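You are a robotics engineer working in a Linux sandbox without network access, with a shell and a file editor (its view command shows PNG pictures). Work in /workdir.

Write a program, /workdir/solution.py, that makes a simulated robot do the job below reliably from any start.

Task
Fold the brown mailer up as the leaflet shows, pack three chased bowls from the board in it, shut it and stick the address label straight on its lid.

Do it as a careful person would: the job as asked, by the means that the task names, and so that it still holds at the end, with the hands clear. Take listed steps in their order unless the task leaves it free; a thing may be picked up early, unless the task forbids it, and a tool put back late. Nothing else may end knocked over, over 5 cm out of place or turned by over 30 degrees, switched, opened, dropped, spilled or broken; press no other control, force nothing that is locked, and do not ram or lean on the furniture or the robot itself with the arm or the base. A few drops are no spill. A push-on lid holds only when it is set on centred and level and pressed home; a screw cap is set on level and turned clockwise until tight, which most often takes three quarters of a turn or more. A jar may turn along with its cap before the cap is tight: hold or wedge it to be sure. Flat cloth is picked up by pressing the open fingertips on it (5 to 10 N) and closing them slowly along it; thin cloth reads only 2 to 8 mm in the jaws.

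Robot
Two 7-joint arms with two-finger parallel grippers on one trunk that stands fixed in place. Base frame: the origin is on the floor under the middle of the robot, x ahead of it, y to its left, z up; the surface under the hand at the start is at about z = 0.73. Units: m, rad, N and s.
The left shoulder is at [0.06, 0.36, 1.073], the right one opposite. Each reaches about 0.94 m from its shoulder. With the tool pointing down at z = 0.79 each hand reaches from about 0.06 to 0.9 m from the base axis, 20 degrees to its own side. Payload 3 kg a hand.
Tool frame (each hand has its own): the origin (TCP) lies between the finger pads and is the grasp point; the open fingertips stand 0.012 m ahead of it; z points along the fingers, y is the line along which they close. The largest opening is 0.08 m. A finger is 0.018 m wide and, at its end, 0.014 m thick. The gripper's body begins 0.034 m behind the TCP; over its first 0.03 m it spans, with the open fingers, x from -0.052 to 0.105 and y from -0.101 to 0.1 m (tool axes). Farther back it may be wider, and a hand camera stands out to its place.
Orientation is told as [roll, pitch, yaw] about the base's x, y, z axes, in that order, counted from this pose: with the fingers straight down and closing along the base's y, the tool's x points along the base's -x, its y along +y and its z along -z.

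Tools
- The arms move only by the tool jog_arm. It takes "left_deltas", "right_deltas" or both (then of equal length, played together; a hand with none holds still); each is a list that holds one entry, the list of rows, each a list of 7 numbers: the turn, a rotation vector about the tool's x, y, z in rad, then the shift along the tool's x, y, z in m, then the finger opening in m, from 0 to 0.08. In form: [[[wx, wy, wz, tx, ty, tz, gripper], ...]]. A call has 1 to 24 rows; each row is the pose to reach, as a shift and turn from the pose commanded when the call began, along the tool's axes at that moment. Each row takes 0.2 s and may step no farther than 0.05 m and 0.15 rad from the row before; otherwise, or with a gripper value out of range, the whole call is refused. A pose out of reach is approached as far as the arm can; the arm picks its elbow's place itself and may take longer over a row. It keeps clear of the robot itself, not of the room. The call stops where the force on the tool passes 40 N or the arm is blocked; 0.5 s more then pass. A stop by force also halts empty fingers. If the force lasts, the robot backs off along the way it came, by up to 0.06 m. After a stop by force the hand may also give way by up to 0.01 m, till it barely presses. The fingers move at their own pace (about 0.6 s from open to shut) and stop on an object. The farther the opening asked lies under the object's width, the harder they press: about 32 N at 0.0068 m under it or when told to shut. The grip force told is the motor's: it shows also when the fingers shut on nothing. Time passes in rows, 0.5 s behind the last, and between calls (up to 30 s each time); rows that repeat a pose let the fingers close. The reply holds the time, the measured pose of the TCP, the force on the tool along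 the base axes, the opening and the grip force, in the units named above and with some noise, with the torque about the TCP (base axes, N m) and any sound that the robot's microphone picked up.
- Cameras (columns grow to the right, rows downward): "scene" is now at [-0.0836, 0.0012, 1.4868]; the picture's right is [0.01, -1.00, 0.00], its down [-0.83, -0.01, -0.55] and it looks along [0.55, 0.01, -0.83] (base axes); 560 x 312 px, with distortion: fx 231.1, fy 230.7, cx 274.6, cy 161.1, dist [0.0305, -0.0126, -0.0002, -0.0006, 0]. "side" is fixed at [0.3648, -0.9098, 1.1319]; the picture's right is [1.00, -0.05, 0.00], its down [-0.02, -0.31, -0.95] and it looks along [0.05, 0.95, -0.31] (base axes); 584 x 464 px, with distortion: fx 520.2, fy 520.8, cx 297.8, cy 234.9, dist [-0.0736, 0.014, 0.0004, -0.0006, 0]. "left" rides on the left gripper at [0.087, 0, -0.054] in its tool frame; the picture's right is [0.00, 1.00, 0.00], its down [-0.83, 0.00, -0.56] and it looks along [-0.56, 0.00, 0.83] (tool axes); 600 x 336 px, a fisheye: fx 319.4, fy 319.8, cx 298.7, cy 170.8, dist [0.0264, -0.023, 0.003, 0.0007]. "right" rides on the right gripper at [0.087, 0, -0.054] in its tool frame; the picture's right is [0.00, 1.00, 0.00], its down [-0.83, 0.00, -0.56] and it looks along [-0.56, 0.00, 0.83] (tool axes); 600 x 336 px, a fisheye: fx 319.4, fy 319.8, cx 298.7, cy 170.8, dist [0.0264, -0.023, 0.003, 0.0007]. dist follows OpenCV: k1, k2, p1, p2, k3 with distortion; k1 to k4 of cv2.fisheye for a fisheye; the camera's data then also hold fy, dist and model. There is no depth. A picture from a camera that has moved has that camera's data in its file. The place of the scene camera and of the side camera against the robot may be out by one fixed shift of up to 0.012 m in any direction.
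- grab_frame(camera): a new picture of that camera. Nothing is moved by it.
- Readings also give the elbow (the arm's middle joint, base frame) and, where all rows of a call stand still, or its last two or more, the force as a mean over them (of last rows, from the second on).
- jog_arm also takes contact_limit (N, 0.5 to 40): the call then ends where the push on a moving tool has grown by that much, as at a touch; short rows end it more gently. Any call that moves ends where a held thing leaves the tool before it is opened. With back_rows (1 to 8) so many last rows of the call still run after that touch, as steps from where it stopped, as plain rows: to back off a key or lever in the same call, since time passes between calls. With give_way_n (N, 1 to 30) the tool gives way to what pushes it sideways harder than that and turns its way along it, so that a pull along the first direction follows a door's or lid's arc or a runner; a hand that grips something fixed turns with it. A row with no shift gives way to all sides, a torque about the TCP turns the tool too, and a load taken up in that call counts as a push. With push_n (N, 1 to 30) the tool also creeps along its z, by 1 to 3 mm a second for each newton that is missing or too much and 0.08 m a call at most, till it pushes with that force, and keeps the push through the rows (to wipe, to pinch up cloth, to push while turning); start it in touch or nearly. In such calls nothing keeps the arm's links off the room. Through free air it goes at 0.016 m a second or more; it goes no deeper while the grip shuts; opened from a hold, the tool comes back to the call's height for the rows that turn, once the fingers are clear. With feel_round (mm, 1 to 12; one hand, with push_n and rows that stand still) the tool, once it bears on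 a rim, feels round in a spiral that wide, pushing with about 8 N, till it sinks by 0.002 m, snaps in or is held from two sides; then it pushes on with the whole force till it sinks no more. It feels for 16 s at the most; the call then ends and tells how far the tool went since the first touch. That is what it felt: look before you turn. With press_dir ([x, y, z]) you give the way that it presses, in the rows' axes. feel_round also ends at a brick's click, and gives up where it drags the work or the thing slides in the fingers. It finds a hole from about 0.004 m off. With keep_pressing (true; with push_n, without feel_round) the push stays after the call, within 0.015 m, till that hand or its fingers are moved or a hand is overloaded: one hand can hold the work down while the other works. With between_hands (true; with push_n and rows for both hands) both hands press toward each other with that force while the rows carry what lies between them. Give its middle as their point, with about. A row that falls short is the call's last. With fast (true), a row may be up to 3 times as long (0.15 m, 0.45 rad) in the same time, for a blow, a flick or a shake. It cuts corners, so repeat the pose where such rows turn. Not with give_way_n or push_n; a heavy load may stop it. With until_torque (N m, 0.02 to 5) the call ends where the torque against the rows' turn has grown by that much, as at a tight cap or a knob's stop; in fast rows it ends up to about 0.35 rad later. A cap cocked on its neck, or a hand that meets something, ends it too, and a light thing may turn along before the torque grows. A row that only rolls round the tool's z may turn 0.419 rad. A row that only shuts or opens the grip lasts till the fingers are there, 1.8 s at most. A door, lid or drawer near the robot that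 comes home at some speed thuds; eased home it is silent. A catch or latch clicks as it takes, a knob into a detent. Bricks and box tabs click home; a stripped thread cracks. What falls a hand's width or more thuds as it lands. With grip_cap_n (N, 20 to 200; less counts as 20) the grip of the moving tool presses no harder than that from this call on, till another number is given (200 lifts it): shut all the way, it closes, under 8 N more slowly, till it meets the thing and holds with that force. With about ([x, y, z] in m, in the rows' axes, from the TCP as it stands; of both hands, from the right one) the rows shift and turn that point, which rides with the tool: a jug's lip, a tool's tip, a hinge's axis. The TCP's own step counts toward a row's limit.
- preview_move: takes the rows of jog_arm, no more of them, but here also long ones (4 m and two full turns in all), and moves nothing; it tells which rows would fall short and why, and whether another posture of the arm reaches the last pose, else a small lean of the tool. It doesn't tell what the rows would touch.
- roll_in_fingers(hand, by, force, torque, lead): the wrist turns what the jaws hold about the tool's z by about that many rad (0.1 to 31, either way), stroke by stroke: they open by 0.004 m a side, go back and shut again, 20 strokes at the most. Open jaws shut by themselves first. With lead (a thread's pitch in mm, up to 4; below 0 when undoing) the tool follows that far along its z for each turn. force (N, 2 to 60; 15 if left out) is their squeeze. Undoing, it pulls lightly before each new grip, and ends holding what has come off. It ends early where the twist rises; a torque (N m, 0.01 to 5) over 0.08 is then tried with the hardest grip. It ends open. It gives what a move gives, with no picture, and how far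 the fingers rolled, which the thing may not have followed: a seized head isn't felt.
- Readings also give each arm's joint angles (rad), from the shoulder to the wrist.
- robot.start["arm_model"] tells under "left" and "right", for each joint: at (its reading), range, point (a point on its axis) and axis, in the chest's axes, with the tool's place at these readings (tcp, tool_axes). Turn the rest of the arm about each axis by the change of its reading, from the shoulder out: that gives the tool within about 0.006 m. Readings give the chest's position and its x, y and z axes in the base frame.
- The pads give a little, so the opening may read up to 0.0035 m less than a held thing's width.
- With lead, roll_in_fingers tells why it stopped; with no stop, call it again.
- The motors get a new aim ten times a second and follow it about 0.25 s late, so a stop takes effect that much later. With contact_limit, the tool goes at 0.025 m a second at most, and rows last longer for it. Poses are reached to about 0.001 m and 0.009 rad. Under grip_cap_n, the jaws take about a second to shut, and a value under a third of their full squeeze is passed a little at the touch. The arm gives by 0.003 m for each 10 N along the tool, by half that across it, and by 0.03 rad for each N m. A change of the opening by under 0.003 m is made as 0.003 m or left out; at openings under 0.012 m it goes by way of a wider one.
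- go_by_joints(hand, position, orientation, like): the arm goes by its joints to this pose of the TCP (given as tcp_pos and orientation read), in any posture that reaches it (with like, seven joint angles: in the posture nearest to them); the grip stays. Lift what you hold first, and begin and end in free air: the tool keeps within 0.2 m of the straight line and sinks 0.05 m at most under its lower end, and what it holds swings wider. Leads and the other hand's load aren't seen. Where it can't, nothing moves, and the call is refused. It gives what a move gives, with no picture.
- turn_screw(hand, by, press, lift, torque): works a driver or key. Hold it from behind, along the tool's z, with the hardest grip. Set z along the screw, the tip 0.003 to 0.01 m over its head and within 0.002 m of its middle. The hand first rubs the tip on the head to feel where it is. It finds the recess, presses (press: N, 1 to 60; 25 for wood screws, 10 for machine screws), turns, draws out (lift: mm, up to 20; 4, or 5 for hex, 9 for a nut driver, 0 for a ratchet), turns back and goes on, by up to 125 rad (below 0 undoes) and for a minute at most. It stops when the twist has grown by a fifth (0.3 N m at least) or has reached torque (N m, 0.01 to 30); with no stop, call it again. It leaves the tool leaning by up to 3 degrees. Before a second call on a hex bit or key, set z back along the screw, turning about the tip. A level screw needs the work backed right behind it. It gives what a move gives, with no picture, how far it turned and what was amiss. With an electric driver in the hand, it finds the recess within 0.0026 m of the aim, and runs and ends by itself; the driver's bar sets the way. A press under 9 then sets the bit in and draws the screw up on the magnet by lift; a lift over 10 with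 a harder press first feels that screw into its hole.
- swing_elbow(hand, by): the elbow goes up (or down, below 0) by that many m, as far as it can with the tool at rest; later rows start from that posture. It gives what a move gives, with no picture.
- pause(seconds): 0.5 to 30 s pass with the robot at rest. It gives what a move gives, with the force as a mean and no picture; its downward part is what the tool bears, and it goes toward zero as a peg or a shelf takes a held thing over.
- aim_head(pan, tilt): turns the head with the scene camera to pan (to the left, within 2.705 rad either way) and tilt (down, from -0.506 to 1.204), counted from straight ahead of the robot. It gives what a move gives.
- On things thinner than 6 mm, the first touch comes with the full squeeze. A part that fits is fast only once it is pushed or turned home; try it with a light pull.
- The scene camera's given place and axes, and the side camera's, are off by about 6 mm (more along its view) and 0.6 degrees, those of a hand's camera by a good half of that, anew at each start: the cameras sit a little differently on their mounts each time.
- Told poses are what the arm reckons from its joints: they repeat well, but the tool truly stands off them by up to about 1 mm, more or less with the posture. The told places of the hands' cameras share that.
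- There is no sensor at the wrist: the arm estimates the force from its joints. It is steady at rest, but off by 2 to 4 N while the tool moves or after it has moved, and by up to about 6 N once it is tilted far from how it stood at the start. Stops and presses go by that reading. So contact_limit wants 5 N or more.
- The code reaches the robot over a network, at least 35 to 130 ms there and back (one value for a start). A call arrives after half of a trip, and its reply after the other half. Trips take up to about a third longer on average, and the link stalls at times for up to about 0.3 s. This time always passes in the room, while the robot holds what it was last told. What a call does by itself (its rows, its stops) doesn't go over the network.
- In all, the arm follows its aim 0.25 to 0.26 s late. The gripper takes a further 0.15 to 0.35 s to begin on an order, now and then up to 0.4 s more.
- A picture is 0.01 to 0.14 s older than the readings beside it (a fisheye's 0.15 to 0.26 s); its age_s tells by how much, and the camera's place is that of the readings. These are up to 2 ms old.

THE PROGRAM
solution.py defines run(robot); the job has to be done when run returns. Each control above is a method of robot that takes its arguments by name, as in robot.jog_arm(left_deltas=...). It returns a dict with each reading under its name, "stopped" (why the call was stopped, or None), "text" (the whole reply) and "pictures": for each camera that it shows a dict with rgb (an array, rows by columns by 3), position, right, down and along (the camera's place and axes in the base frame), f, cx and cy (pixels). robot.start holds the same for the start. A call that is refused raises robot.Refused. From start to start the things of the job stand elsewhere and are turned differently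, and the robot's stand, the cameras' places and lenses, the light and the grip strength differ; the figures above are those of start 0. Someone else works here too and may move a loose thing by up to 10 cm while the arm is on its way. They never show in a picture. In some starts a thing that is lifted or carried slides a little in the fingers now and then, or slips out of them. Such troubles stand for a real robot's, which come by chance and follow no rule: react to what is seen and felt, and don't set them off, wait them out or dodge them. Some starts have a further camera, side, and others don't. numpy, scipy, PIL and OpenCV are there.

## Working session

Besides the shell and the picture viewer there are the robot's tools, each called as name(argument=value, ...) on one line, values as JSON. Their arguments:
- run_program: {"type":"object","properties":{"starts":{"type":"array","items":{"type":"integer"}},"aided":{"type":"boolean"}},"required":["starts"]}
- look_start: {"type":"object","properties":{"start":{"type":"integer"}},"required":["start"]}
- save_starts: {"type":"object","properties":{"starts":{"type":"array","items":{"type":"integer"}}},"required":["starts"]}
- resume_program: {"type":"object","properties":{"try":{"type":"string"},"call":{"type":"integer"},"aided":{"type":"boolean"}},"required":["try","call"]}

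Start 0 reads:
time: 0.0
left_tcp_pos: [0.4176, 0.3771, 1.0302]
left_orientation: [0.0, 0.0, 0.0]
left_contact_force: [0.0, 0.0, 0.0]
left_wrist_torque: [0.0, 0.0, 0.0]
left_gripper_width: 0.08
left_finger_force: 0.1
left_joint angles: [-0.103, -0.546, 0.056, 2.716, 0.035, 0.972, -0.077]
left_elbow: [-0.0329, 0.3459, 1.3859]
right_tcp_pos: [0.6774, -0.1579, 1.0211]
right_orientation: [-0.002, 0.0, 0.003]
right_contact_force: [0.0, 0.0, 0.0]
right_wrist_torque: [0.0, 0.0, 0.0]
right_gripper_width: 0.08
right_finger_force: 0.1
right_joint angles: [0.243, 0.351, 0.084, 1.726, -0.033, 1.066, 0.335]
right_elbow: [0.2389, -0.3091, 1.3418]
chest position: [0.0001, -0.0, 1.0731]
chest axes: [[1.0, 0.0, 0.0], [0.0, 1.0, 0.0], [0.0, 0.0, 1.0]]
head pan, tilt: [0.014, 0.986]
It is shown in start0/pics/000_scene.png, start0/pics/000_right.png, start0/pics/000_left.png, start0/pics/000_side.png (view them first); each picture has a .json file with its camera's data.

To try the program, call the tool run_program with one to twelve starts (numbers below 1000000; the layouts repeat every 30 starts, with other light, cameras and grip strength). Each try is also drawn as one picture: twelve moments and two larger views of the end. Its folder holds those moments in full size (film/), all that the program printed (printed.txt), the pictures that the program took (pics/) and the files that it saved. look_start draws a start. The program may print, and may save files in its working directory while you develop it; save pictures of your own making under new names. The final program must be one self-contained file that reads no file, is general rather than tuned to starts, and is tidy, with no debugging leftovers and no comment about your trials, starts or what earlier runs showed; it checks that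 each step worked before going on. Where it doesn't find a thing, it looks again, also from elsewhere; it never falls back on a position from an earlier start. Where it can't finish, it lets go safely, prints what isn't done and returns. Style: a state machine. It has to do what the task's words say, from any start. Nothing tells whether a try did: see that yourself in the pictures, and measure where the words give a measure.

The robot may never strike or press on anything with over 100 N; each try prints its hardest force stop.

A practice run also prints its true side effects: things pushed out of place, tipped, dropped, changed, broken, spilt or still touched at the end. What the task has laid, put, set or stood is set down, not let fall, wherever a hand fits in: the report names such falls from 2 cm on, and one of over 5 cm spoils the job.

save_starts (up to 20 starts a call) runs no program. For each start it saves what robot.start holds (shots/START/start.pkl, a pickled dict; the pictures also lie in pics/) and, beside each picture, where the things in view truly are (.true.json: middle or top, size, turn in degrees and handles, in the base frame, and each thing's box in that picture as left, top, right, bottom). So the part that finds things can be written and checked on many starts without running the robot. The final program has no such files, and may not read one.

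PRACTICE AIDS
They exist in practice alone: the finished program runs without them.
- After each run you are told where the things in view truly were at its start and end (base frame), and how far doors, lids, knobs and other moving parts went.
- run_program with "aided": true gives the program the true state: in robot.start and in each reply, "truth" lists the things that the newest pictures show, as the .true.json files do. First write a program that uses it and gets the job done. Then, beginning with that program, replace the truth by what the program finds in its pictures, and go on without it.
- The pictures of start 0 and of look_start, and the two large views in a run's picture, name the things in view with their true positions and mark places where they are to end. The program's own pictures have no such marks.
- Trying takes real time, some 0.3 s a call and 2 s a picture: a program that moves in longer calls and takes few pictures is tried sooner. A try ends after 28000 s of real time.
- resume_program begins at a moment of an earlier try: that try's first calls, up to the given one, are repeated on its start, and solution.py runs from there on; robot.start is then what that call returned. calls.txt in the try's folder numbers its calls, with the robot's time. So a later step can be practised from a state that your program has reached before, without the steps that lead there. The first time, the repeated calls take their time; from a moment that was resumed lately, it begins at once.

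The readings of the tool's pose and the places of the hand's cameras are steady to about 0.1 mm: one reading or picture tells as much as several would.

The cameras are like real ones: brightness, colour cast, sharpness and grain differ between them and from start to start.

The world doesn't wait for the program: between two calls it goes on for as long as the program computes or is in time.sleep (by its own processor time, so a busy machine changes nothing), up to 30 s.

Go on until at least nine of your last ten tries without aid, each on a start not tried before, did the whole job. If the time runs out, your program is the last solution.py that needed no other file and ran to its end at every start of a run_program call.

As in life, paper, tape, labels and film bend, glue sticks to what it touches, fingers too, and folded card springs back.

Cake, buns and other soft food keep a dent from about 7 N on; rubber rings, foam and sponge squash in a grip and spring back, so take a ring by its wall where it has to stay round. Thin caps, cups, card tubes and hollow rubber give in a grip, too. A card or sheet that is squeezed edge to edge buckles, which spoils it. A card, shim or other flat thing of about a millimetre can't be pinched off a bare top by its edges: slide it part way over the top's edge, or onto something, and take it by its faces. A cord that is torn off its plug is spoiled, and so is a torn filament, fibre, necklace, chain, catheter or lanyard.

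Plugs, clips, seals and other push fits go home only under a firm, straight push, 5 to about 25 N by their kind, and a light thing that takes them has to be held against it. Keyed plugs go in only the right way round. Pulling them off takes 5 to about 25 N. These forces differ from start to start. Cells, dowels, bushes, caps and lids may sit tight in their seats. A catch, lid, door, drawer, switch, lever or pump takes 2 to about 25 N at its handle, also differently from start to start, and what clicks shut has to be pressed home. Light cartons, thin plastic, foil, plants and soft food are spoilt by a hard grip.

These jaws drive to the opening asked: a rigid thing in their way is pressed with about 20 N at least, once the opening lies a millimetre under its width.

```bash
cd /workdir; ls -laR . | head -50; cat start0/pics/*.json; nproc; free -g; python3 -c "import cv2,scipy,numpy;print(cv2.__version__,scipy.__version__,numpy.__version__)"
```

```text
.:
total 16
drwxr-xr-x  4 agent agent 4096 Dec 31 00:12 .
drwxr-xr-x 22 root  root  4096 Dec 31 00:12 ..
drwxr-xr-x  2 agent agent 4096 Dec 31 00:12 pics
drwxr-xr-x  3 agent agent 4096 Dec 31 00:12 start0

./pics:
total 8
drwxr-xr-x 2 agent agent 4096 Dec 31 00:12 .
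drwxr-xr-x 4 agent agent 4096 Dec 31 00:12 ..

./start0:
total 12
drwxr-xr-x 3 agent agent 4096 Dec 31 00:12 .
drwxr-xr-x 4 agent agent 4096 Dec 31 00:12 ..
drwxr-xr-x 2 agent agent 4096 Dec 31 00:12 pics

./start0/pics:
total 1296
drwxr-xr-x 2 agent agent   4096 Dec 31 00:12 .
drwxr-xr-x 3 agent agent   4096 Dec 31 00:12 ..
-rw-r--r-- 1 agent agent    267 Jan  1  1970 000_left.json
-rw-r--r-- 1 agent agent 291919 Jan  1  1970 000_left.png
-rw-r--r-- 1 agent agent    271 Jan  1  1970 000_right.json
-rw-r--r-- 1 agent agent 319286 Jan  1  1970 000_right.png
-rw-r--r-- 1 agent agent    279 Jan  1  1970 000_scene.json
-rw-r--r-- 1 agent agent 286714 Jan  1  1970 000_scene.png
-rw-r--r-- 1 agent agent    277 Jan  1  1970 000_side.json
-rw-r--r-- 1 agent agent 397407 Jan  1  1970 000_side.png
{"position": [0.3303, 0.3765, 1.0824], "right": [-0.0, 1.0, -0.001], "down": [0.8271, 0.0005, 0.5619], "along": [0.5619, -0.0008, -0.8271], "f": 319.4, "cx": 298.7, "cy": 170.8, "fy": 319.8, "dist": [0.0264, -0.023, 0.003, 0.0007], "model": "fisheye", "age_s": 0.177}{"position": [0.5909, -0.1574, 1.0737], "right": [-0.003, 1.0, -0.0023], "down": [0.8269, 0.0037, 0.5624], "along": [0.5624, -0.0002, -0.8269], "f": 319.4, "cx": 298.7, "cy": 170.8, "fy": 319.8, "dist": [0.0264, -0.023, 0.003, 0.0007], "model": "fisheye", "age_s": 0.216}{"position": [-0.0836, 0.0012, 1.4868], "right": [0.0146, -0.9999, 0.0], "down": [-0.8336, -0.0122, -0.5523], "along": [0.5522, 0.0081, -0.8337], "f": 231.1, "cx": 274.6, "cy": 161.1, "fy": 230.7, "dist": [0.0305, -0.0126, -0.0002, -0.0006, 0], "model": "radial", "age_s": 0.094}{"position": [0.3648, -0.9098, 1.1319], "right": [0.9988, -0.0497, 0.0], "down": [-0.0154, -0.3097, -0.9507], "along": [0.0473, 0.9495, -0.3101], "f": 520.2, "cx": 297.8, "cy": 234.9, "fy":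 520.8, "dist": [-0.0736, 0.014, 0.0004, -0.0006, 0], "model": "radial", "age_s": 0.068}2
               total        used        free      shared  buff/cache   available
Mem:               3           0           3           0           0           3
Swap:              0           0           0
4.12.0 1.16.1 2.3.5
```

View /workdir/start0/pics/000_scene.png

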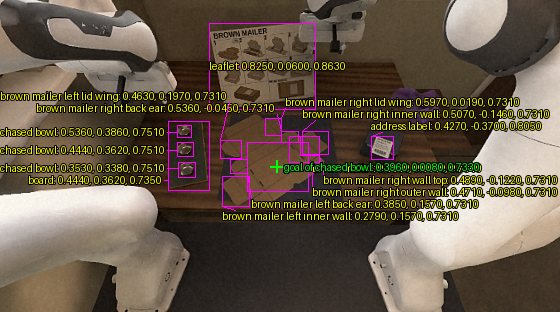

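View /workdir/start0/pics/000_right.png

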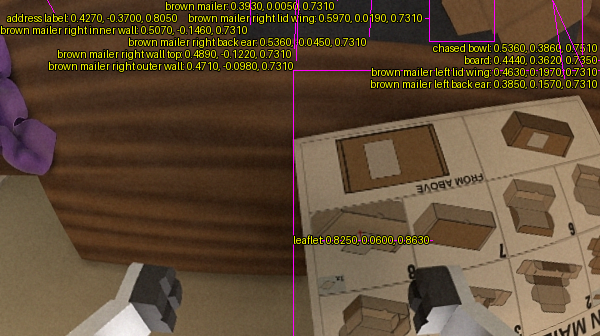

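View /workdir/start0/pics/000_left.png

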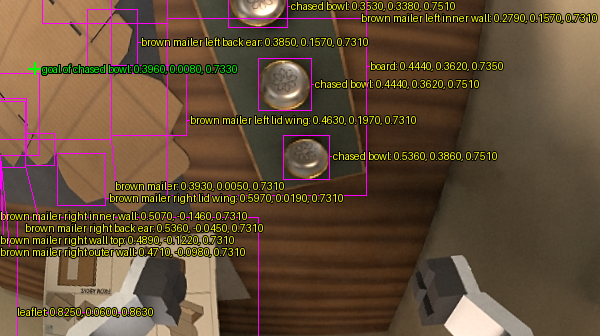

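View /workdir/start0/pics/000_side.png

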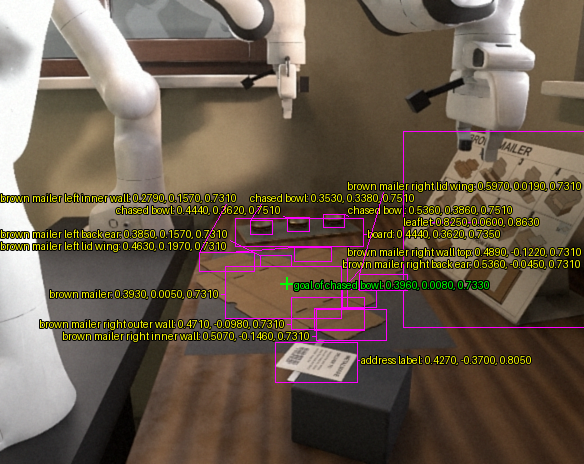

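save_starts(starts=[0,1,2,3,4,5,6,7,8,9,10,11,12,13,14,15,16,17,18,19])

```text
shots/0: start.pkl, pics/000_scene.true.json, pics/000_right.true.json, pics/000_left.true.json, pics/000_side.true.json
shots/1: start.pkl, pics/000_scene.true.json, pics/000_right.true.json, pics/000_left.true.json, pics/000_side.true.json
shots/2: start.pkl, pics/000_scene.true.json, pics/000_right.true.json, pics/000_left.true.json, pics/000_side.true.json
shots/3: start.pkl, pics/000_scene.true.json, pics/000_right.true.json, pics/000_left.true.json, pics/000_side.true.json
shots/4: start.pkl, pics/000_scene.true.json, pics/000_right.true.json, pics/000_left.true.json, pics/000_side.true.json
shots/5: start.pkl, pics/000_scene.true.json, pics/000_right.true.json, pics/000_left.true.json, pics/000_side.true.json
shots/6: start.pkl, pics/000_scene.true.json, pics/000_right.true.json, pics/000_left.true.json, pics/000_side.true.json
shots/7: start.pkl, pics/000_scene.true.json, pics/000_right.true.json, pics/000_left.true.json, pics/000_side.true.json
shots/8: start.pkl, pics/000_scene.true.json, pics/000_right.true.json, pics/000_left.true.json, pics/000_side.true.json
shots/9: start.pkl, pics/000_scene.true.json, pics/000_right.true.json, pics/000_left.true.json, pics/000_side.true.json
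shots/10: start.pkl, pics/000_scene.true.json, pics/000_right.true.json, pics/000_left.true.json, pics/000_side.true.json
shots/11: start.pkl, pics/000_scene.true.json, pics/000_right.true.json, pics/000_left.true.json, pics/000_side.true.json
shots/12: start.pkl, pics/000_scene.true.json, pics/000_right.true.json, pics/000_left.true.json, pics/000_side.true.json
shots/13: start.pkl, pics/000_scene.true.json, pics/000_right.true.json, pics/000_left.true.json, pics/000_side.true.json
shots/14: start.pkl, pics/000_scene.true.json, pics/000_right.true.json, pics/000_left.true.json, pics/000_side.true.json
shots/15: start.pkl, pics/000_scene.true.json, pics/000_right.true.json, pics/000_left.true.json, pics/000_side.true.json
shots/16: start.pkl, pics/000_scene.true.json, pics/000_right.true.json, pics/000_left.true.json, pics/000_side.true.json
shots/17: start.pkl, pics/000_scene.true.json, pics/000_right.true.json, pics/000_left.true.json, pics/000_side.true.json
shots/18: start.pkl, pics/000_scene.true.json, pics/000_right.true.json, pics/000_left.true.json, pics/000_side.true.json
shots/19: start.pkl, pics/000_scene.true.json, pics/000_right.true.json, pics/000_left.true.json, pics/000_side.true.json
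```

save_starts(starts=[20,21,22,23,24,25,26,27,28,29])

```text
shots/20: start.pkl, pics/000_scene.true.json, pics/000_right.true.json, pics/000_left.true.json, pics/000_side.true.json
shots/21: start.pkl, pics/000_scene.true.json, pics/000_right.true.json, pics/000_left.true.json, pics/000_side.true.json
shots/22: start.pkl, pics/000_scene.true.json, pics/000_right.true.json, pics/000_left.true.json, pics/000_side.true.json
shots/23: start.pkl, pics/000_scene.true.json, pics/000_right.true.json, pics/000_left.true.json, pics/000_side.true.json
shots/24: start.pkl, pics/000_scene.true.json, pics/000_right.true.json, pics/000_left.true.json, pics/000_side.true.json
shots/25: start.pkl, pics/000_scene.true.json, pics/000_right.true.json, pics/000_left.true.json, pics/000_side.true.json
shots/26: start.pkl, pics/000_scene.true.json, pics/000_right.true.json, pics/000_left.true.json, pics/000_side.true.json
shots/27: start.pkl, pics/000_scene.true.json, pics/000_right.true.json, pics/000_left.true.json, pics/000_side.true.json
shots/28: start.pkl, pics/000_scene.true.json, pics/000_right.true.json, pics/000_left.true.json, pics/000_side.true.json
shots/29: start.pkl, pics/000_scene.true.json, pics/000_right.true.json, pics/000_left.true.json, pics/000_side.true.json
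```

```bash
cd /workdir; ls shots/0 shots/0/pics; python3 -c "
import json,pickle
d=json.load(open('shots/0/pics/000_scene.true.json'))
for t in (d if isinstance(d,list) else [d]): print(t)
s=pickle.load(open('shots/0/start.pkl','rb'))
for k,v in s.items():
    if k=='pictures':
        for c,p in v.items(): print(c,{a:(b if a!='rgb' else b.shape) for a,b in p.items()})
    else: print(k,v)
"
```

```text
shots/0:
pics
start.pkl

shots/0/pics:
000_left.json
000_left.png
000_left.true.json
000_right.json
000_right.png
000_right.true.json
000_scene.json
000_scene.png
000_scene.true.json
000_side.json
000_side.png
000_side.true.json
{'time_s': 0.0, 'things': [{'name': 'brown mailer', 'centre': [0.393, 0.005, 0.731], 'size': [0.206, 0.118, 0.003], 'yaw': -53.0, 'tilt': 0, 'foot_top_z': [0.73, 0.733], 'box': [247, 142, 308, 191]}, {'name': 'chased bowl', 'centre': [0.536, 0.386, 0.751], 'size': [0.054, 0.054, 0.022], 'yaw': -75.0, 'tilt': 0, 'foot_top_z': [0.74, 0.762], 'box': [177, 125, 191, 137]}, {'name': 'brown mailer inside', 'top': [0.396, 0.008, 0.733], 'size': [0.162, 0.091], 'yaw': -53.0}, {'name': 'chased bowl', 'centre': [0.444, 0.362, 0.751], 'size': [0.054, 0.054, 0.022], 'yaw': -75.0, 'tilt': 0, 'foot_top_z': [0.74, 0.762], 'box': [177, 142, 193, 156]}, {'name': 'chased bowl', 'centre': [0.353, 0.338, 0.751], 'size': [0.054, 0.054, 0.022], 'yaw': -75.0, 'tilt': 0, 'foot_top_z': [0.74, 0.762], 'box': [178, 162, 195, 177]}, {'name': 'address label', 'centre': [0.427, -0.37, 0.805], 'size': [0.06, 0.08, 0.0], 'yaw': -116.0, 'tilt': 0, 'foot_top_z': [0.804, 0.806], 'box': [371, 136, 393, 159]}, {'name': 'board', 'centre': [0.444, 0.362, 0.735], 'size': [0.14, 0.3, 0.01], 'yaw': -75.0, 'tilt': 0, 'foot_top_z': [0.73, 0.74], 'box': [168, 121, 209, 190]}, {'name': 'leaflet',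 'centre': [0.825, 0.06, 0.863], 'size': [0.42, 0.193, 0.265], 'yaw': -78.0, 'tilt': 0, 'foot_top_z': [0.73, 0.995], 'box': [209, 23, 315, 109]}, {'name': 'brown mailer right inner wall', 'centre': [0.507, -0.146, 0.731], 'handles': [[0.518, -0.16, 0.731]], 'moves': 'turns', 'axis': [-0.8, -0.6, 0.0], 'pivot': [0.491, -0.125, 0.731], 'now': 0.0, 'shut_open': [90.0, 0.0], 'box': [302, 131, 328, 154]}, {'name': 'brown mailer right back ear', 'centre': [0.536, -0.045, 0.731], 'handles': [[0.546, -0.064, 0.731]], 'moves': 'turns', 'axis': [-0.8, -0.6, 0.0], 'pivot': [0.522, -0.023, 0.731], 'now': 0.0, 'shut_open': [90.0, 0.0], 'box': [281, 131, 298, 142]}, {'name': 'brown mailer right wall top', 'centre': [0.489, -0.122, 0.731], 'moves': 'turns', 'axis': [-0.8, -0.6, 0.0], 'pivot': [0.487, -0.12, 0.731], 'now': 0.0, 'shut_open': [90.0, 0.0], 'box': [300, 136, 319, 155]}, {'name': 'brown mailer right lid wing', 'centre': [0.597, 0.019, 0.731], 'handles': [[0.617, 0.014, 0.731]], 'moves': 'turns', 'axis': [-0.8, -0.6, 0.0], 'pivot': [0.583, 0.033, 0.731], 'now': 0.0, 'shut_open': [90.0, 0.0], 'box': [265, 118, 281, 135]}, {'name': 'brown mailer left lid wing', 'centre': [0.463, 0.197, 0.731], 'handles': [[0.463, 0.218, 0.731]], 'moves': 'turns', 'axis': [0.8, 0.6, 0.0], 'pivot': [0.472, 0.18, 0.731], 'now': 0.0, 'shut_open': [90.0, 0.0], 'box': [220, 140, 241, 158]}, {'name': 'brown mailer right outer wall', 'centre': [0.471, -0.098, 0.731], 'moves': 'turns', 'axis': [-0.8, -0.6, 0.0], 'pivot': [0.455, -0.077, 0.731], 'now': -0.0, 'shut_open': [90.0, 0.0], 'box': [289, 136, 319, 162]}, {'name': 'brown mailer left back ear', 'centre': [0.385, 0.157, 0.731], 'handles': [[0.369, 0.171, 0.731]], 'moves': 'turns', 'axis': [0.8, 0.6, 0.0], 'pivot': [0.402, 0.137, 0.731], 'now': 0.0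, 'shut_open': [90.0, 0.0], 'box': [230, 159, 247, 173]}, {'name': 'brown mailer left inner wall', 'centre': [0.279, 0.157, 0.731], 'handles': [[0.268, 0.171, 0.731]], 'moves': 'turns', 'axis': [0.8, 0.6, 0.0], 'pivot': [0.295, 0.136, 0.731], 'now': 0.0, 'shut_open': [90.0, 0.0], 'box': [222, 176, 249, 206]}]}
stopped None
text time: 0.0
left_tcp_pos: [0.4176, 0.3771, 1.0302]
left_orientation: [0.0, 0.0, 0.0]
left_contact_force: [0.0, 0.0, 0.0]
left_wrist_torque: [0.0, 0.0, 0.0]
left_gripper_width: 0.08
left_finger_force: 0.1
left_joint angles: [-0.103, -0.546, 0.056, 2.716, 0.035, 0.972, -0.077]
left_elbow: [-0.0329, 0.3459, 1.3859]
right_tcp_pos: [0.6774, -0.1579, 1.0211]
right_orientation: [-0.002, 0.0, 0.003]
right_contact_force: [0.0, 0.0, 0.0]
right_wrist_torque: [0.0, 0.0, 0.0]
right_gripper_width: 0.08
right_finger_force: 0.1
right_joint angles: [0.243, 0.351, 0.084, 1.726, -0.033, 1.066, 0.335]
right_elbow: [0.2389, -0.3091, 1.3418]
chest position: [0.0001, -0.0, 1.0731]
chest axes: [[1.0, 0.0, 0.0], [0.0, 1.0, 0.0], [0.0, 0.0, 1.0]]
head pan, tilt: [0.014, 0.986]
time 0.0
left_tcp_pos [0.4176, 0.3771, 1.0302]
left_orientation [0.0, 0.0, 0.0]
left_contact_force [0.0, 0.0, 0.0]
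left_wrist_torque [0.0, 0.0, 0.0]
left_gripper_width 0.08
left_finger_force 0.1
left_joint angles [-0.103, -0.546, 0.056, 2.716, 0.035, 0.972, -0.077]
left_elbow [-0.0329, 0.3459, 1.3859]
right_tcp_pos [0.6774, -0.1579, 1.0211]
right_orientation [-0.002, 0.0, 0.003]
right_contact_force [0.0, 0.0, 0.0]
right_wrist_torque [0.0, 0.0, 0.0]
right_gripper_width 0.08
right_finger_force 0.1
right_joint angles [0.243, 0.351, 0.084, 1.726, -0.033, 1.066, 0.335]
right_elbow [0.2389, -0.3091, 1.3418]
chest position [0.0001, -0.0, 1.0731]
chest axes [[1.0, 0.0, 0.0], [0.0, 1.0, 0.0], [0.0, 0.0, 1.0]]
head pan, tilt [0.014, 0.986]
scene {'position': array([-8.3600e-02,  1.2000e-03,  1.4868e+00]), 'right': array([ 0.0146, -0.9999,  0.    ]), 'down': array([-0.8336, -0.0122, -0.5523]), 'along': array([ 0.5522,  0.0081, -0.8337]), 'f': 231.1, 'cx': 274.6, 'cy': 161.1, 'fy': 230.7, 'dist': array([ 0.0305, -0.0126, -0.0002, -0.0006,  0.    ]), 'model': 'radial', 'age_s': 0.094, 'rgb': (312, 560, 3)}
right {'position': array([ 0.5909, -0.1574,  1.0737]), 'right': array([-0.003 ,  1.    , -0.0023]), 'down': array([0.8269, 0.0037, 0.5624]), 'along': array([ 5.624e-01, -2.000e-04, -8.269e-01]), 'f': 319.4, 'cx': 298.7, 'cy': 170.8, 'fy': 319.8, 'dist': array([ 0.0264, -0.023 ,  0.003 ,  0.0007]), 'model': 'fisheye', 'age_s': 0.216, 'rgb': (336, 600, 3)}
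left {'position': array([0.3303, 0.3765, 1.0824]), 'right': array([-0.   ,  1.   , -0.001]), 'down': array([8.271e-01, 5.000e-04, 5.619e-01]), 'along': array([ 5.619e-01, -8.000e-04, -8.271e-01]), 'f': 319.4, 'cx': 298.7, 'cy': 170.8, 'fy': 319.8, 'dist': array([ 0.0264, -0.023 ,  0.003 ,  0.0007]), 'model': 'fisheye', 'age_s': 0.177, 'rgb': (336, 600, 3)}
side {'position': array([ 0.3648, -0.9098,  1.1319]), 'right': array([ 0.9988, -0.0497,  0.    ]), 'down': array([-0.0154, -0.3097, -0.9507]), 'along': array([ 0.0473,  0.9495, -0.3101]), 'f': 520.2, 'cx': 297.8, 'cy': 234.9, 'fy': 520.8, 'dist': array([-0.0736,  0.014 ,  0.0004, -0.0006,  0.    ]), 'model': 'radial', 'age_s': 0.068, 'rgb': (464, 584, 3)}
arm_model {'left': {'at': [-0.10385, -0.54646, 0.05515, 2.71626, 0.03438, 0.9718, -0.07627], 'range': [[-2.86234, 2.86234], [-1.72788, 1.72788], [-2.86234, 2.86234], [0.10472, 3.03687], [-2.86234, 2.86234], [-0.57596, 3.12414], [-3.64774, 2.07694]], 'point': [[0.06, 0.36, 0.0], [0.06, 0.36, 0.0], [-0.1033, 0.343, 0.27], [-0.0329, 0.3457, 0.3128], [0.3299, 0.3706, 0.1642], [0.3299, 0.3706, 0.1642], [0.4176, 0.3773, 0.0572]], 'axis': [[0.0, 0.0, -1.0], [-0.1036, 0.9946, 0.0], [0.5169, 0.0538, -0.8544], [-0.0566, 0.998, 0.0287], [-0.8233, -0.0629, 0.5641], [-0.076, 0.9971, 0.0003], [0.0004, -0.0002, 1.0]], 'slides': [False, False, False, False, False, False, False], 'tcp': [0.4176, 0.3773, -0.0428], 'tool_axes': [[-1.0, 0.0002, 0.0004], [0.0002, 1.0, 0.0002], [-0.0004, 0.0002, -1.0]]}, 'right': {'at': [0.24347, 0.35029, 0.0829, 1.72578, -0.03386, 1.06692, 0.33458], 'range': [[-2.86234, 2.86234], [-1.72788, 1.72788], [-2.86234, 2.86234], [0.10472, 3.03687], [-2.86234, 2.86234], [-0.57596, 3.12414], [-3.64774, 2.07694]], 'point': [[0.06, -0.36, 0.0], [0.06, -0.36, 0.0], [0.1653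, -0.3339, 0.2968], [0.2386, -0.3086, 0.2686], [0.5944, -0.1868, 0.1553], [0.5944, -0.1868, 0.1553], [0.6774, -0.1578, 0.0483]], 'axis': [[0.0, 0.0, 1.0], [-0.241, 0.9705, 0.0], [0.3331, 0.0827, 0.9393], [-0.3157, 0.9484, 0.0284], [0.8264, 0.2895, -0.4829], [-0.3313, 0.9435, -0.0012], [0.0002, -0.0012, -1.0]], 'slides': [False, False, False, False, False, False, False], 'tcp': [0.6774, -0.1579, -0.0517], 'tool_axes': [[-1.0, -0.0031, -0.0002], [-0.0031, 1.0, -0.0012], [0.0002, -0.0012, -1.0]]}}
```

```bash
cd /workdir; python3 -c "
import json,pickle,glob
for s in range(30):
    th={}
    for c in ['scene','left','right','side']:
        try: d=json.load(open(f'shots/{s}/pics/000_{c}.true.json'))
        except: continue
        for t in d['things']:
            th[(t['name'],tuple(t.get('centre',t.get('top'))))]=t
    print('==',s)
    for (n,c),t in sorted(th.items()):
        if n.startswith('brown mailer ') and n!='brown mailer inside': continue
        print('  ',n,c,t.get('size'),t.get('yaw'))
" | head -150
```

```text
== 0
   address label (0.427, -0.37, 0.805) [0.06, 0.08, 0.0] -116.0
   board (0.444, 0.362, 0.735) [0.14, 0.3, 0.01] -75.0
   brown mailer (0.393, 0.005, 0.731) [0.206, 0.118, 0.003] -53.0
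   brown mailer inside (0.396, 0.008, 0.733) [0.162, 0.091] -53.0
   chased bowl (0.353, 0.338, 0.751) [0.054, 0.054, 0.022] -75.0
   chased bowl (0.444, 0.362, 0.751) [0.054, 0.054, 0.022] -75.0
   chased bowl (0.536, 0.386, 0.751) [0.054, 0.054, 0.022] -75.0
   leaflet (0.825, 0.06, 0.863) [0.42, 0.193, 0.265] -78.0
== 1
   address label (0.596, -0.358, 0.805) [0.06, 0.08, 0.0] -55.0
   board (0.614, 0.41, 0.735) [0.14, 0.3, 0.01] -80.0
   brown mailer (0.602, 0.049, 0.731) [0.206, 0.118, 0.003] -93.0
   brown mailer inside (0.606, 0.049, 0.733) [0.162, 0.091] -93.0
   chased bowl (0.52, 0.394, 0.751) [0.054, 0.054, 0.022] -80.0
   chased bowl (0.614, 0.41, 0.751) [0.054, 0.054, 0.022] -80.0
   chased bowl (0.708, 0.426, 0.751) [0.054, 0.054, 0.022] -80.0
   label feeder (0.631, -0.333, 0.767) [0.12, 0.118, 0.075] -55.0
== 2
   address label (0.434, -0.315, 0.805) [0.06, 0.08, 0.0] -58.0
   board (0.565, 0.424, 0.735) [0.14, 0.3, 0.01] -100.0
   brown mailer (0.479, 0.116, 0.731) [0.206, 0.118, 0.003] -129.0
   brown mailer inside (0.482, 0.114, 0.733) [0.162, 0.091] -129.0
   chased bowl (0.472, 0.44, 0.751) [0.054, 0.054, 0.022] -100.0
   chased bowl (0.565, 0.424, 0.751) [0.054, 0.054, 0.022] -100.0
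   chased bowl (0.659, 0.408, 0.751) [0.054, 0.054, 0.022] -100.0
   label feeder (0.47, -0.292, 0.767) [0.12, 0.118, 0.075] -58.0
== 3
   address label (0.422, -0.297, 0.805) [0.06, 0.08, 0.0] -94.0
   board (0.501, 0.352, 0.735) [0.14, 0.3, 0.01] -77.0
   brown mailer (0.487, -0.014, 0.731) [0.206, 0.118, 0.003] -108.0
   brown mailer inside (0.491, -0.015, 0.733) [0.162, 0.091] -108.0
   chased bowl (0.409, 0.331, 0.751) [0.054, 0.054, 0.022] -77.0
   chased bowl (0.501, 0.352, 0.751) [0.054, 0.054, 0.022] -77.0
   chased bowl (0.594, 0.373, 0.751) [0.054, 0.054, 0.022] -77.0
== 4
   address label (0.492, -0.383, 0.805) [0.06, 0.08, 0.0] -80.0
   brown mailer (0.437, 0.07, 0.731) [0.206, 0.118, 0.003] -102.0
   brown mailer inside (0.441, 0.069, 0.733) [0.162, 0.091] -102.0
   chased bowl (0.451, 0.397, 0.751) [0.054, 0.054, 0.022] -115.0
   chased bowl (0.537, 0.358, 0.751) [0.054, 0.054, 0.022] -115.0
   chased bowl (0.623, 0.318, 0.751) [0.054, 0.054, 0.022] -115.0
== 5
   address label (0.376, -0.355, 0.805) [0.06, 0.08, 0.0] -110.0
   board (0.563, 0.281, 0.735) [0.14, 0.3, 0.01] -88.0
   brown mailer (0.521, 0.051, 0.731) [0.206, 0.118, 0.003] -157.0
   brown mailer inside (0.523, 0.047, 0.733) [0.162, 0.091] -157.0
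   chased bowl (0.468, 0.277, 0.751) [0.054, 0.054, 0.022] -88.0
   chased bowl (0.563, 0.281, 0.751) [0.054, 0.054, 0.022] -88.0
   chased bowl (0.658, 0.284, 0.751) [0.054, 0.054, 0.022] -88.0
== 6
   address label (0.506, -0.341, 0.805) [0.06, 0.08, 0.0] -116.0
   board (0.618, 0.39, 0.735) [0.14, 0.3, 0.01] -91.0
   brown mailer (0.538, -0.015, 0.731) [0.206, 0.118, 0.003] -80.0
   brown mailer inside (0.542, -0.014, 0.733) [0.162, 0.091] -80.0
   chased bowl (0.523, 0.392, 0.751) [0.054, 0.054, 0.022] -91.0
   chased bowl (0.618, 0.39, 0.751) [0.054, 0.054, 0.022] -91.0
   chased bowl (0.713, 0.388, 0.751) [0.054, 0.054, 0.022] -91.0
   label feeder (0.545, -0.359, 0.767) [0.12, 0.118, 0.075] -116.0
== 7
   address label (0.481, -0.311, 0.805) [0.06, 0.08, 0.0] -82.0
   board (0.543, 0.392, 0.735) [0.14, 0.3, 0.01] -89.0
   brown mailer (0.562, 0.033, 0.731) [0.206, 0.118, 0.003] -54.0
   brown mailer inside (0.565, 0.035, 0.733) [0.162, 0.091] -54.0
   chased bowl (0.448, 0.391, 0.751) [0.054, 0.054, 0.022] -89.0
   chased bowl (0.543, 0.392, 0.751) [0.054, 0.054, 0.022] -89.0
   chased bowl (0.638, 0.394, 0.751) [0.054, 0.054, 0.022] -89.0
   label feeder (0.524, -0.305, 0.767) [0.12, 0.118, 0.075] -82.0
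== 8
   address label (0.435, -0.381, 0.805) [0.06, 0.08, 0.0] -69.0
   board (0.556, 0.355, 0.735) [0.14, 0.3, 0.01] -101.0
   brown mailer (0.427, 0.066, 0.731) [0.206, 0.118, 0.003] -107.0
   brown mailer inside (0.431, 0.065, 0.733) [0.162, 0.091] -107.0
   chased bowl (0.463, 0.373, 0.751) [0.054, 0.054, 0.022] -101.0
   chased bowl (0.556, 0.355, 0.751) [0.054, 0.054, 0.022] -101.0
   chased bowl (0.65, 0.338, 0.751) [0.054, 0.054, 0.022] -101.0
== 9
   address label (0.67, -0.384, 0.805) [0.06, 0.08, 0.0] -113.0
   brown mailer (0.589, -0.006, 0.731) [0.206, 0.118, 0.003] -111.0
   brown mailer inside (0.593, -0.007, 0.733) [0.162, 0.091] -111.0
   chased bowl (0.603, 0.317, 0.751) [0.054, 0.054, 0.022] -102.0
   chased bowl (0.696, 0.298, 0.751) [0.054, 0.054, 0.022] -102.0
   chased bowl (0.789, 0.279, 0.751) [0.054, 0.054, 0.022] -102.0
== 10
   address label (0.493, -0.302, 0.805) [0.06, 0.08, 0.0] -98.0
   board (0.589, 0.375, 0.735) [0.14, 0.3, 0.01] -85.0
   brown mailer (0.492, 0.034, 0.731) [0.206, 0.118, 0.003] -115.0
   brown mailer inside (0.495, 0.032, 0.733) [0.162, 0.091] -115.0
   chased bowl (0.494, 0.367, 0.751) [0.054, 0.054, 0.022] -85.0
   chased bowl (0.589, 0.375, 0.751) [0.054, 0.054, 0.022] -85.0
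   chased bowl (0.684, 0.383, 0.751) [0.054, 0.054, 0.022] -85.0
   label feeder (0.536, -0.308, 0.767) [0.12, 0.118, 0.075] -98.0
== 11
   address label (0.477, -0.327, 0.805) [0.06, 0.08, 0.0] -123.0
   brown mailer (0.426, 0.01, 0.731) [0.206, 0.118, 0.003] -104.0
   brown mailer inside (0.43, 0.009, 0.733) [0.162, 0.091] -104.0
   chased bowl (0.404, 0.395, 0.751) [0.054, 0.054, 0.022] -82.0
   chased bowl (0.499, 0.407, 0.751) [0.054, 0.054, 0.022] -82.0
   chased bowl (0.593, 0.42, 0.751) [0.054, 0.054, 0.022] -82.0
== 12
   address label (0.573, -0.291, 0.805) [0.06, 0.08, 0.0] -74.0
   board (0.631, 0.407, 0.735) [0.14, 0.3, 0.01] -65.0
   brown mailer (0.571, 0.063, 0.731) [0.206, 0.118, 0.003] -93.0
   brown mailer inside (0.575, 0.063, 0.733) [0.162, 0.091] -93.0
   chased bowl (0.545, 0.366, 0.751) [0.054, 0.054, 0.022] -65.0
   chased bowl (0.631, 0.407, 0.751) [0.054, 0.054, 0.022] -65.0
   chased bowl (0.717, 0.447, 0.751) [0.054, 0.054, 0.022] -65.0
   label feeder (0.614, -0.28, 0.767) [0.12, 0.118, 0.075] -74.0
== 13
   address label (0.537, -0.373, 0.805) [0.06, 0.08, 0.0] -97.0
   board (0.596, 0.319, 0.735) [0.14, 0.3, 0.01] -82.0
   brown mailer (0.59, 0.002, 0.731) [0.206, 0.118, 0.003] -67.0
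   brown mailer inside (0.593, 0.004, 0.733) [0.162, 0.091] -67.0
   chased bowl (0.502, 0.306, 0.751) [0.054, 0.054, 0.022] -82.0
   chased bowl (0.596, 0.319, 0.751) [0.054, 0.054, 0.022] -82.0
   chased bowl (0.69, 0.332, 0.751) [0.054, 0.054, 0.022] -82.0
== 14
   address label (0.33, -0.315, 0.805) [0.06, 0.08, 0.0] -116.0
   board (0.509, 0.415, 0.735) [0.14, 0.3, 0.01] -83.0
   brown mailer (0.484, 0.115, 0.731) [0.206, 0.118, 0.003] -95.0
   brown mailer inside (0.488, 0.115, 0.733) [0.162, 0.091] -95.0
   chased bowl (0.415, 0.404, 0.751) [0.054, 0.054, 0.022] -83.0
   chased bowl (0.509, 0.415, 0.751) [0.054, 0.054, 0.022] -83.0
   chased bowl (0.603, 0.427, 0.751) [0.054, 0.054, 0.022] -83.0
   leaflet (0.864, 0.124, 0.863) [0.42, 0.193, 0.265] -86.0
== 15
   address label (0.48, -0.279, 0.805) [0.06, 0.08, 0.0] -93.0
   board (0.522, 0.405, 0.735) [0.14, 0.3, 0.01] -65.0
   brown mailer (0.551, 0.034, 0.731) [0.206, 0.118, 0.003] -16.0
   brown mailer inside (0.552, 0.038, 0.733) [0.162, 0.091] -16.0
   chased bowl (0.436, 0.364, 0.751) [0.054, 0.054, 0.022] -65.0
   chased bowl (0.522, 0.405, 0.751) [0.054, 0.054, 0.022] -65.0
   chased bowl (0.608, 0.445, 0.751) [0.054, 0.054, 0.022] -65.0
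== 16
   address label (0.514, -0.275, 0.805) [0.06, 0.08, 0.0] -115.0
   brown mailer (0.549, 0.056, 0.731) [0.206, 0.118, 0.003] -89.0
   brown mailer inside (0.553, 0.056, 0.733) [0.162, 0.091] -89.0
   chased bowl (0.555, 0.366, 0.751) [0.054, 0.054, 0.022] -71.0
   chased bowl (0.645, 0.397, 0.751) [0.054, 0.054, 0.022] -71.0
   chased bowl (0.735, 0.428, 0.751) [0.054, 0.054, 0.022] -71.0
   label feeder (0.553, -0.293, 0.767) [0.12, 0.118, 0.075] -115.0
== 17
   address label (0.486, -0.314, 0.805) [0.06, 0.08, 0.0] -103.0
   brown mailer (0.433, -0.021, 0.731) [0.206, 0.118, 0.003] -110.0
   brown mailer inside (0.437, -0.023, 0.733) [0.162, 0.091] -110.0
   chased bowl (0.409, 0.37, 0.751) [0.054, 0.054, 0.022] -77.0
   chased bowl (0.502, 0.392, 0.751) [0.054, 0.054, 0.022] -77.0
   chased bowl (0.594, 0.413, 0.751) [0.054, 0.054, 0.022] -77.0
   label feeder (0.528, -0.324, 0.767) [0.12, 0.118, 0.075] -103.0
== 18
```

```bash
cd /workdir; mkdir -p v; python3 -c "
import cv2,numpy as np
ims=[cv2.imread(f'shots/{s}/pics/000_scene.png') for s in range(30)]
print([i.shape for i in ims])
for k in range(2):
    sel=[cv2.resize(i,(560,312)) for i in ims[k*15:k*15+15]]
    cv2.imwrite(f'v/sc{k}.png',np.vstack([np.hstack(sel[r*3:r*3+3]) for r in range(5)]))
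"
```

```text
[(312, 560, 3), (312, 560, 3), (312, 560, 3), (312, 560, 3), (312, 560, 3), (312, 560, 3), (312, 560, 3), (312, 560, 3), (312, 560, 3), (312, 560, 3), (312, 560, 3), (312, 560, 3), (312, 560, 3), (312, 560, 3), (312, 560, 3), (312, 560, 3), (312, 560, 3), (312, 560, 3), (312, 560, 3), (312, 560, 3), (312, 560, 3), (312, 560, 3), (312, 560, 3), (312, 560, 3), (312, 560, 3), (312, 560, 3), (312, 560, 3), (312, 560, 3), (312, 560, 3), (312, 560, 3)]
```

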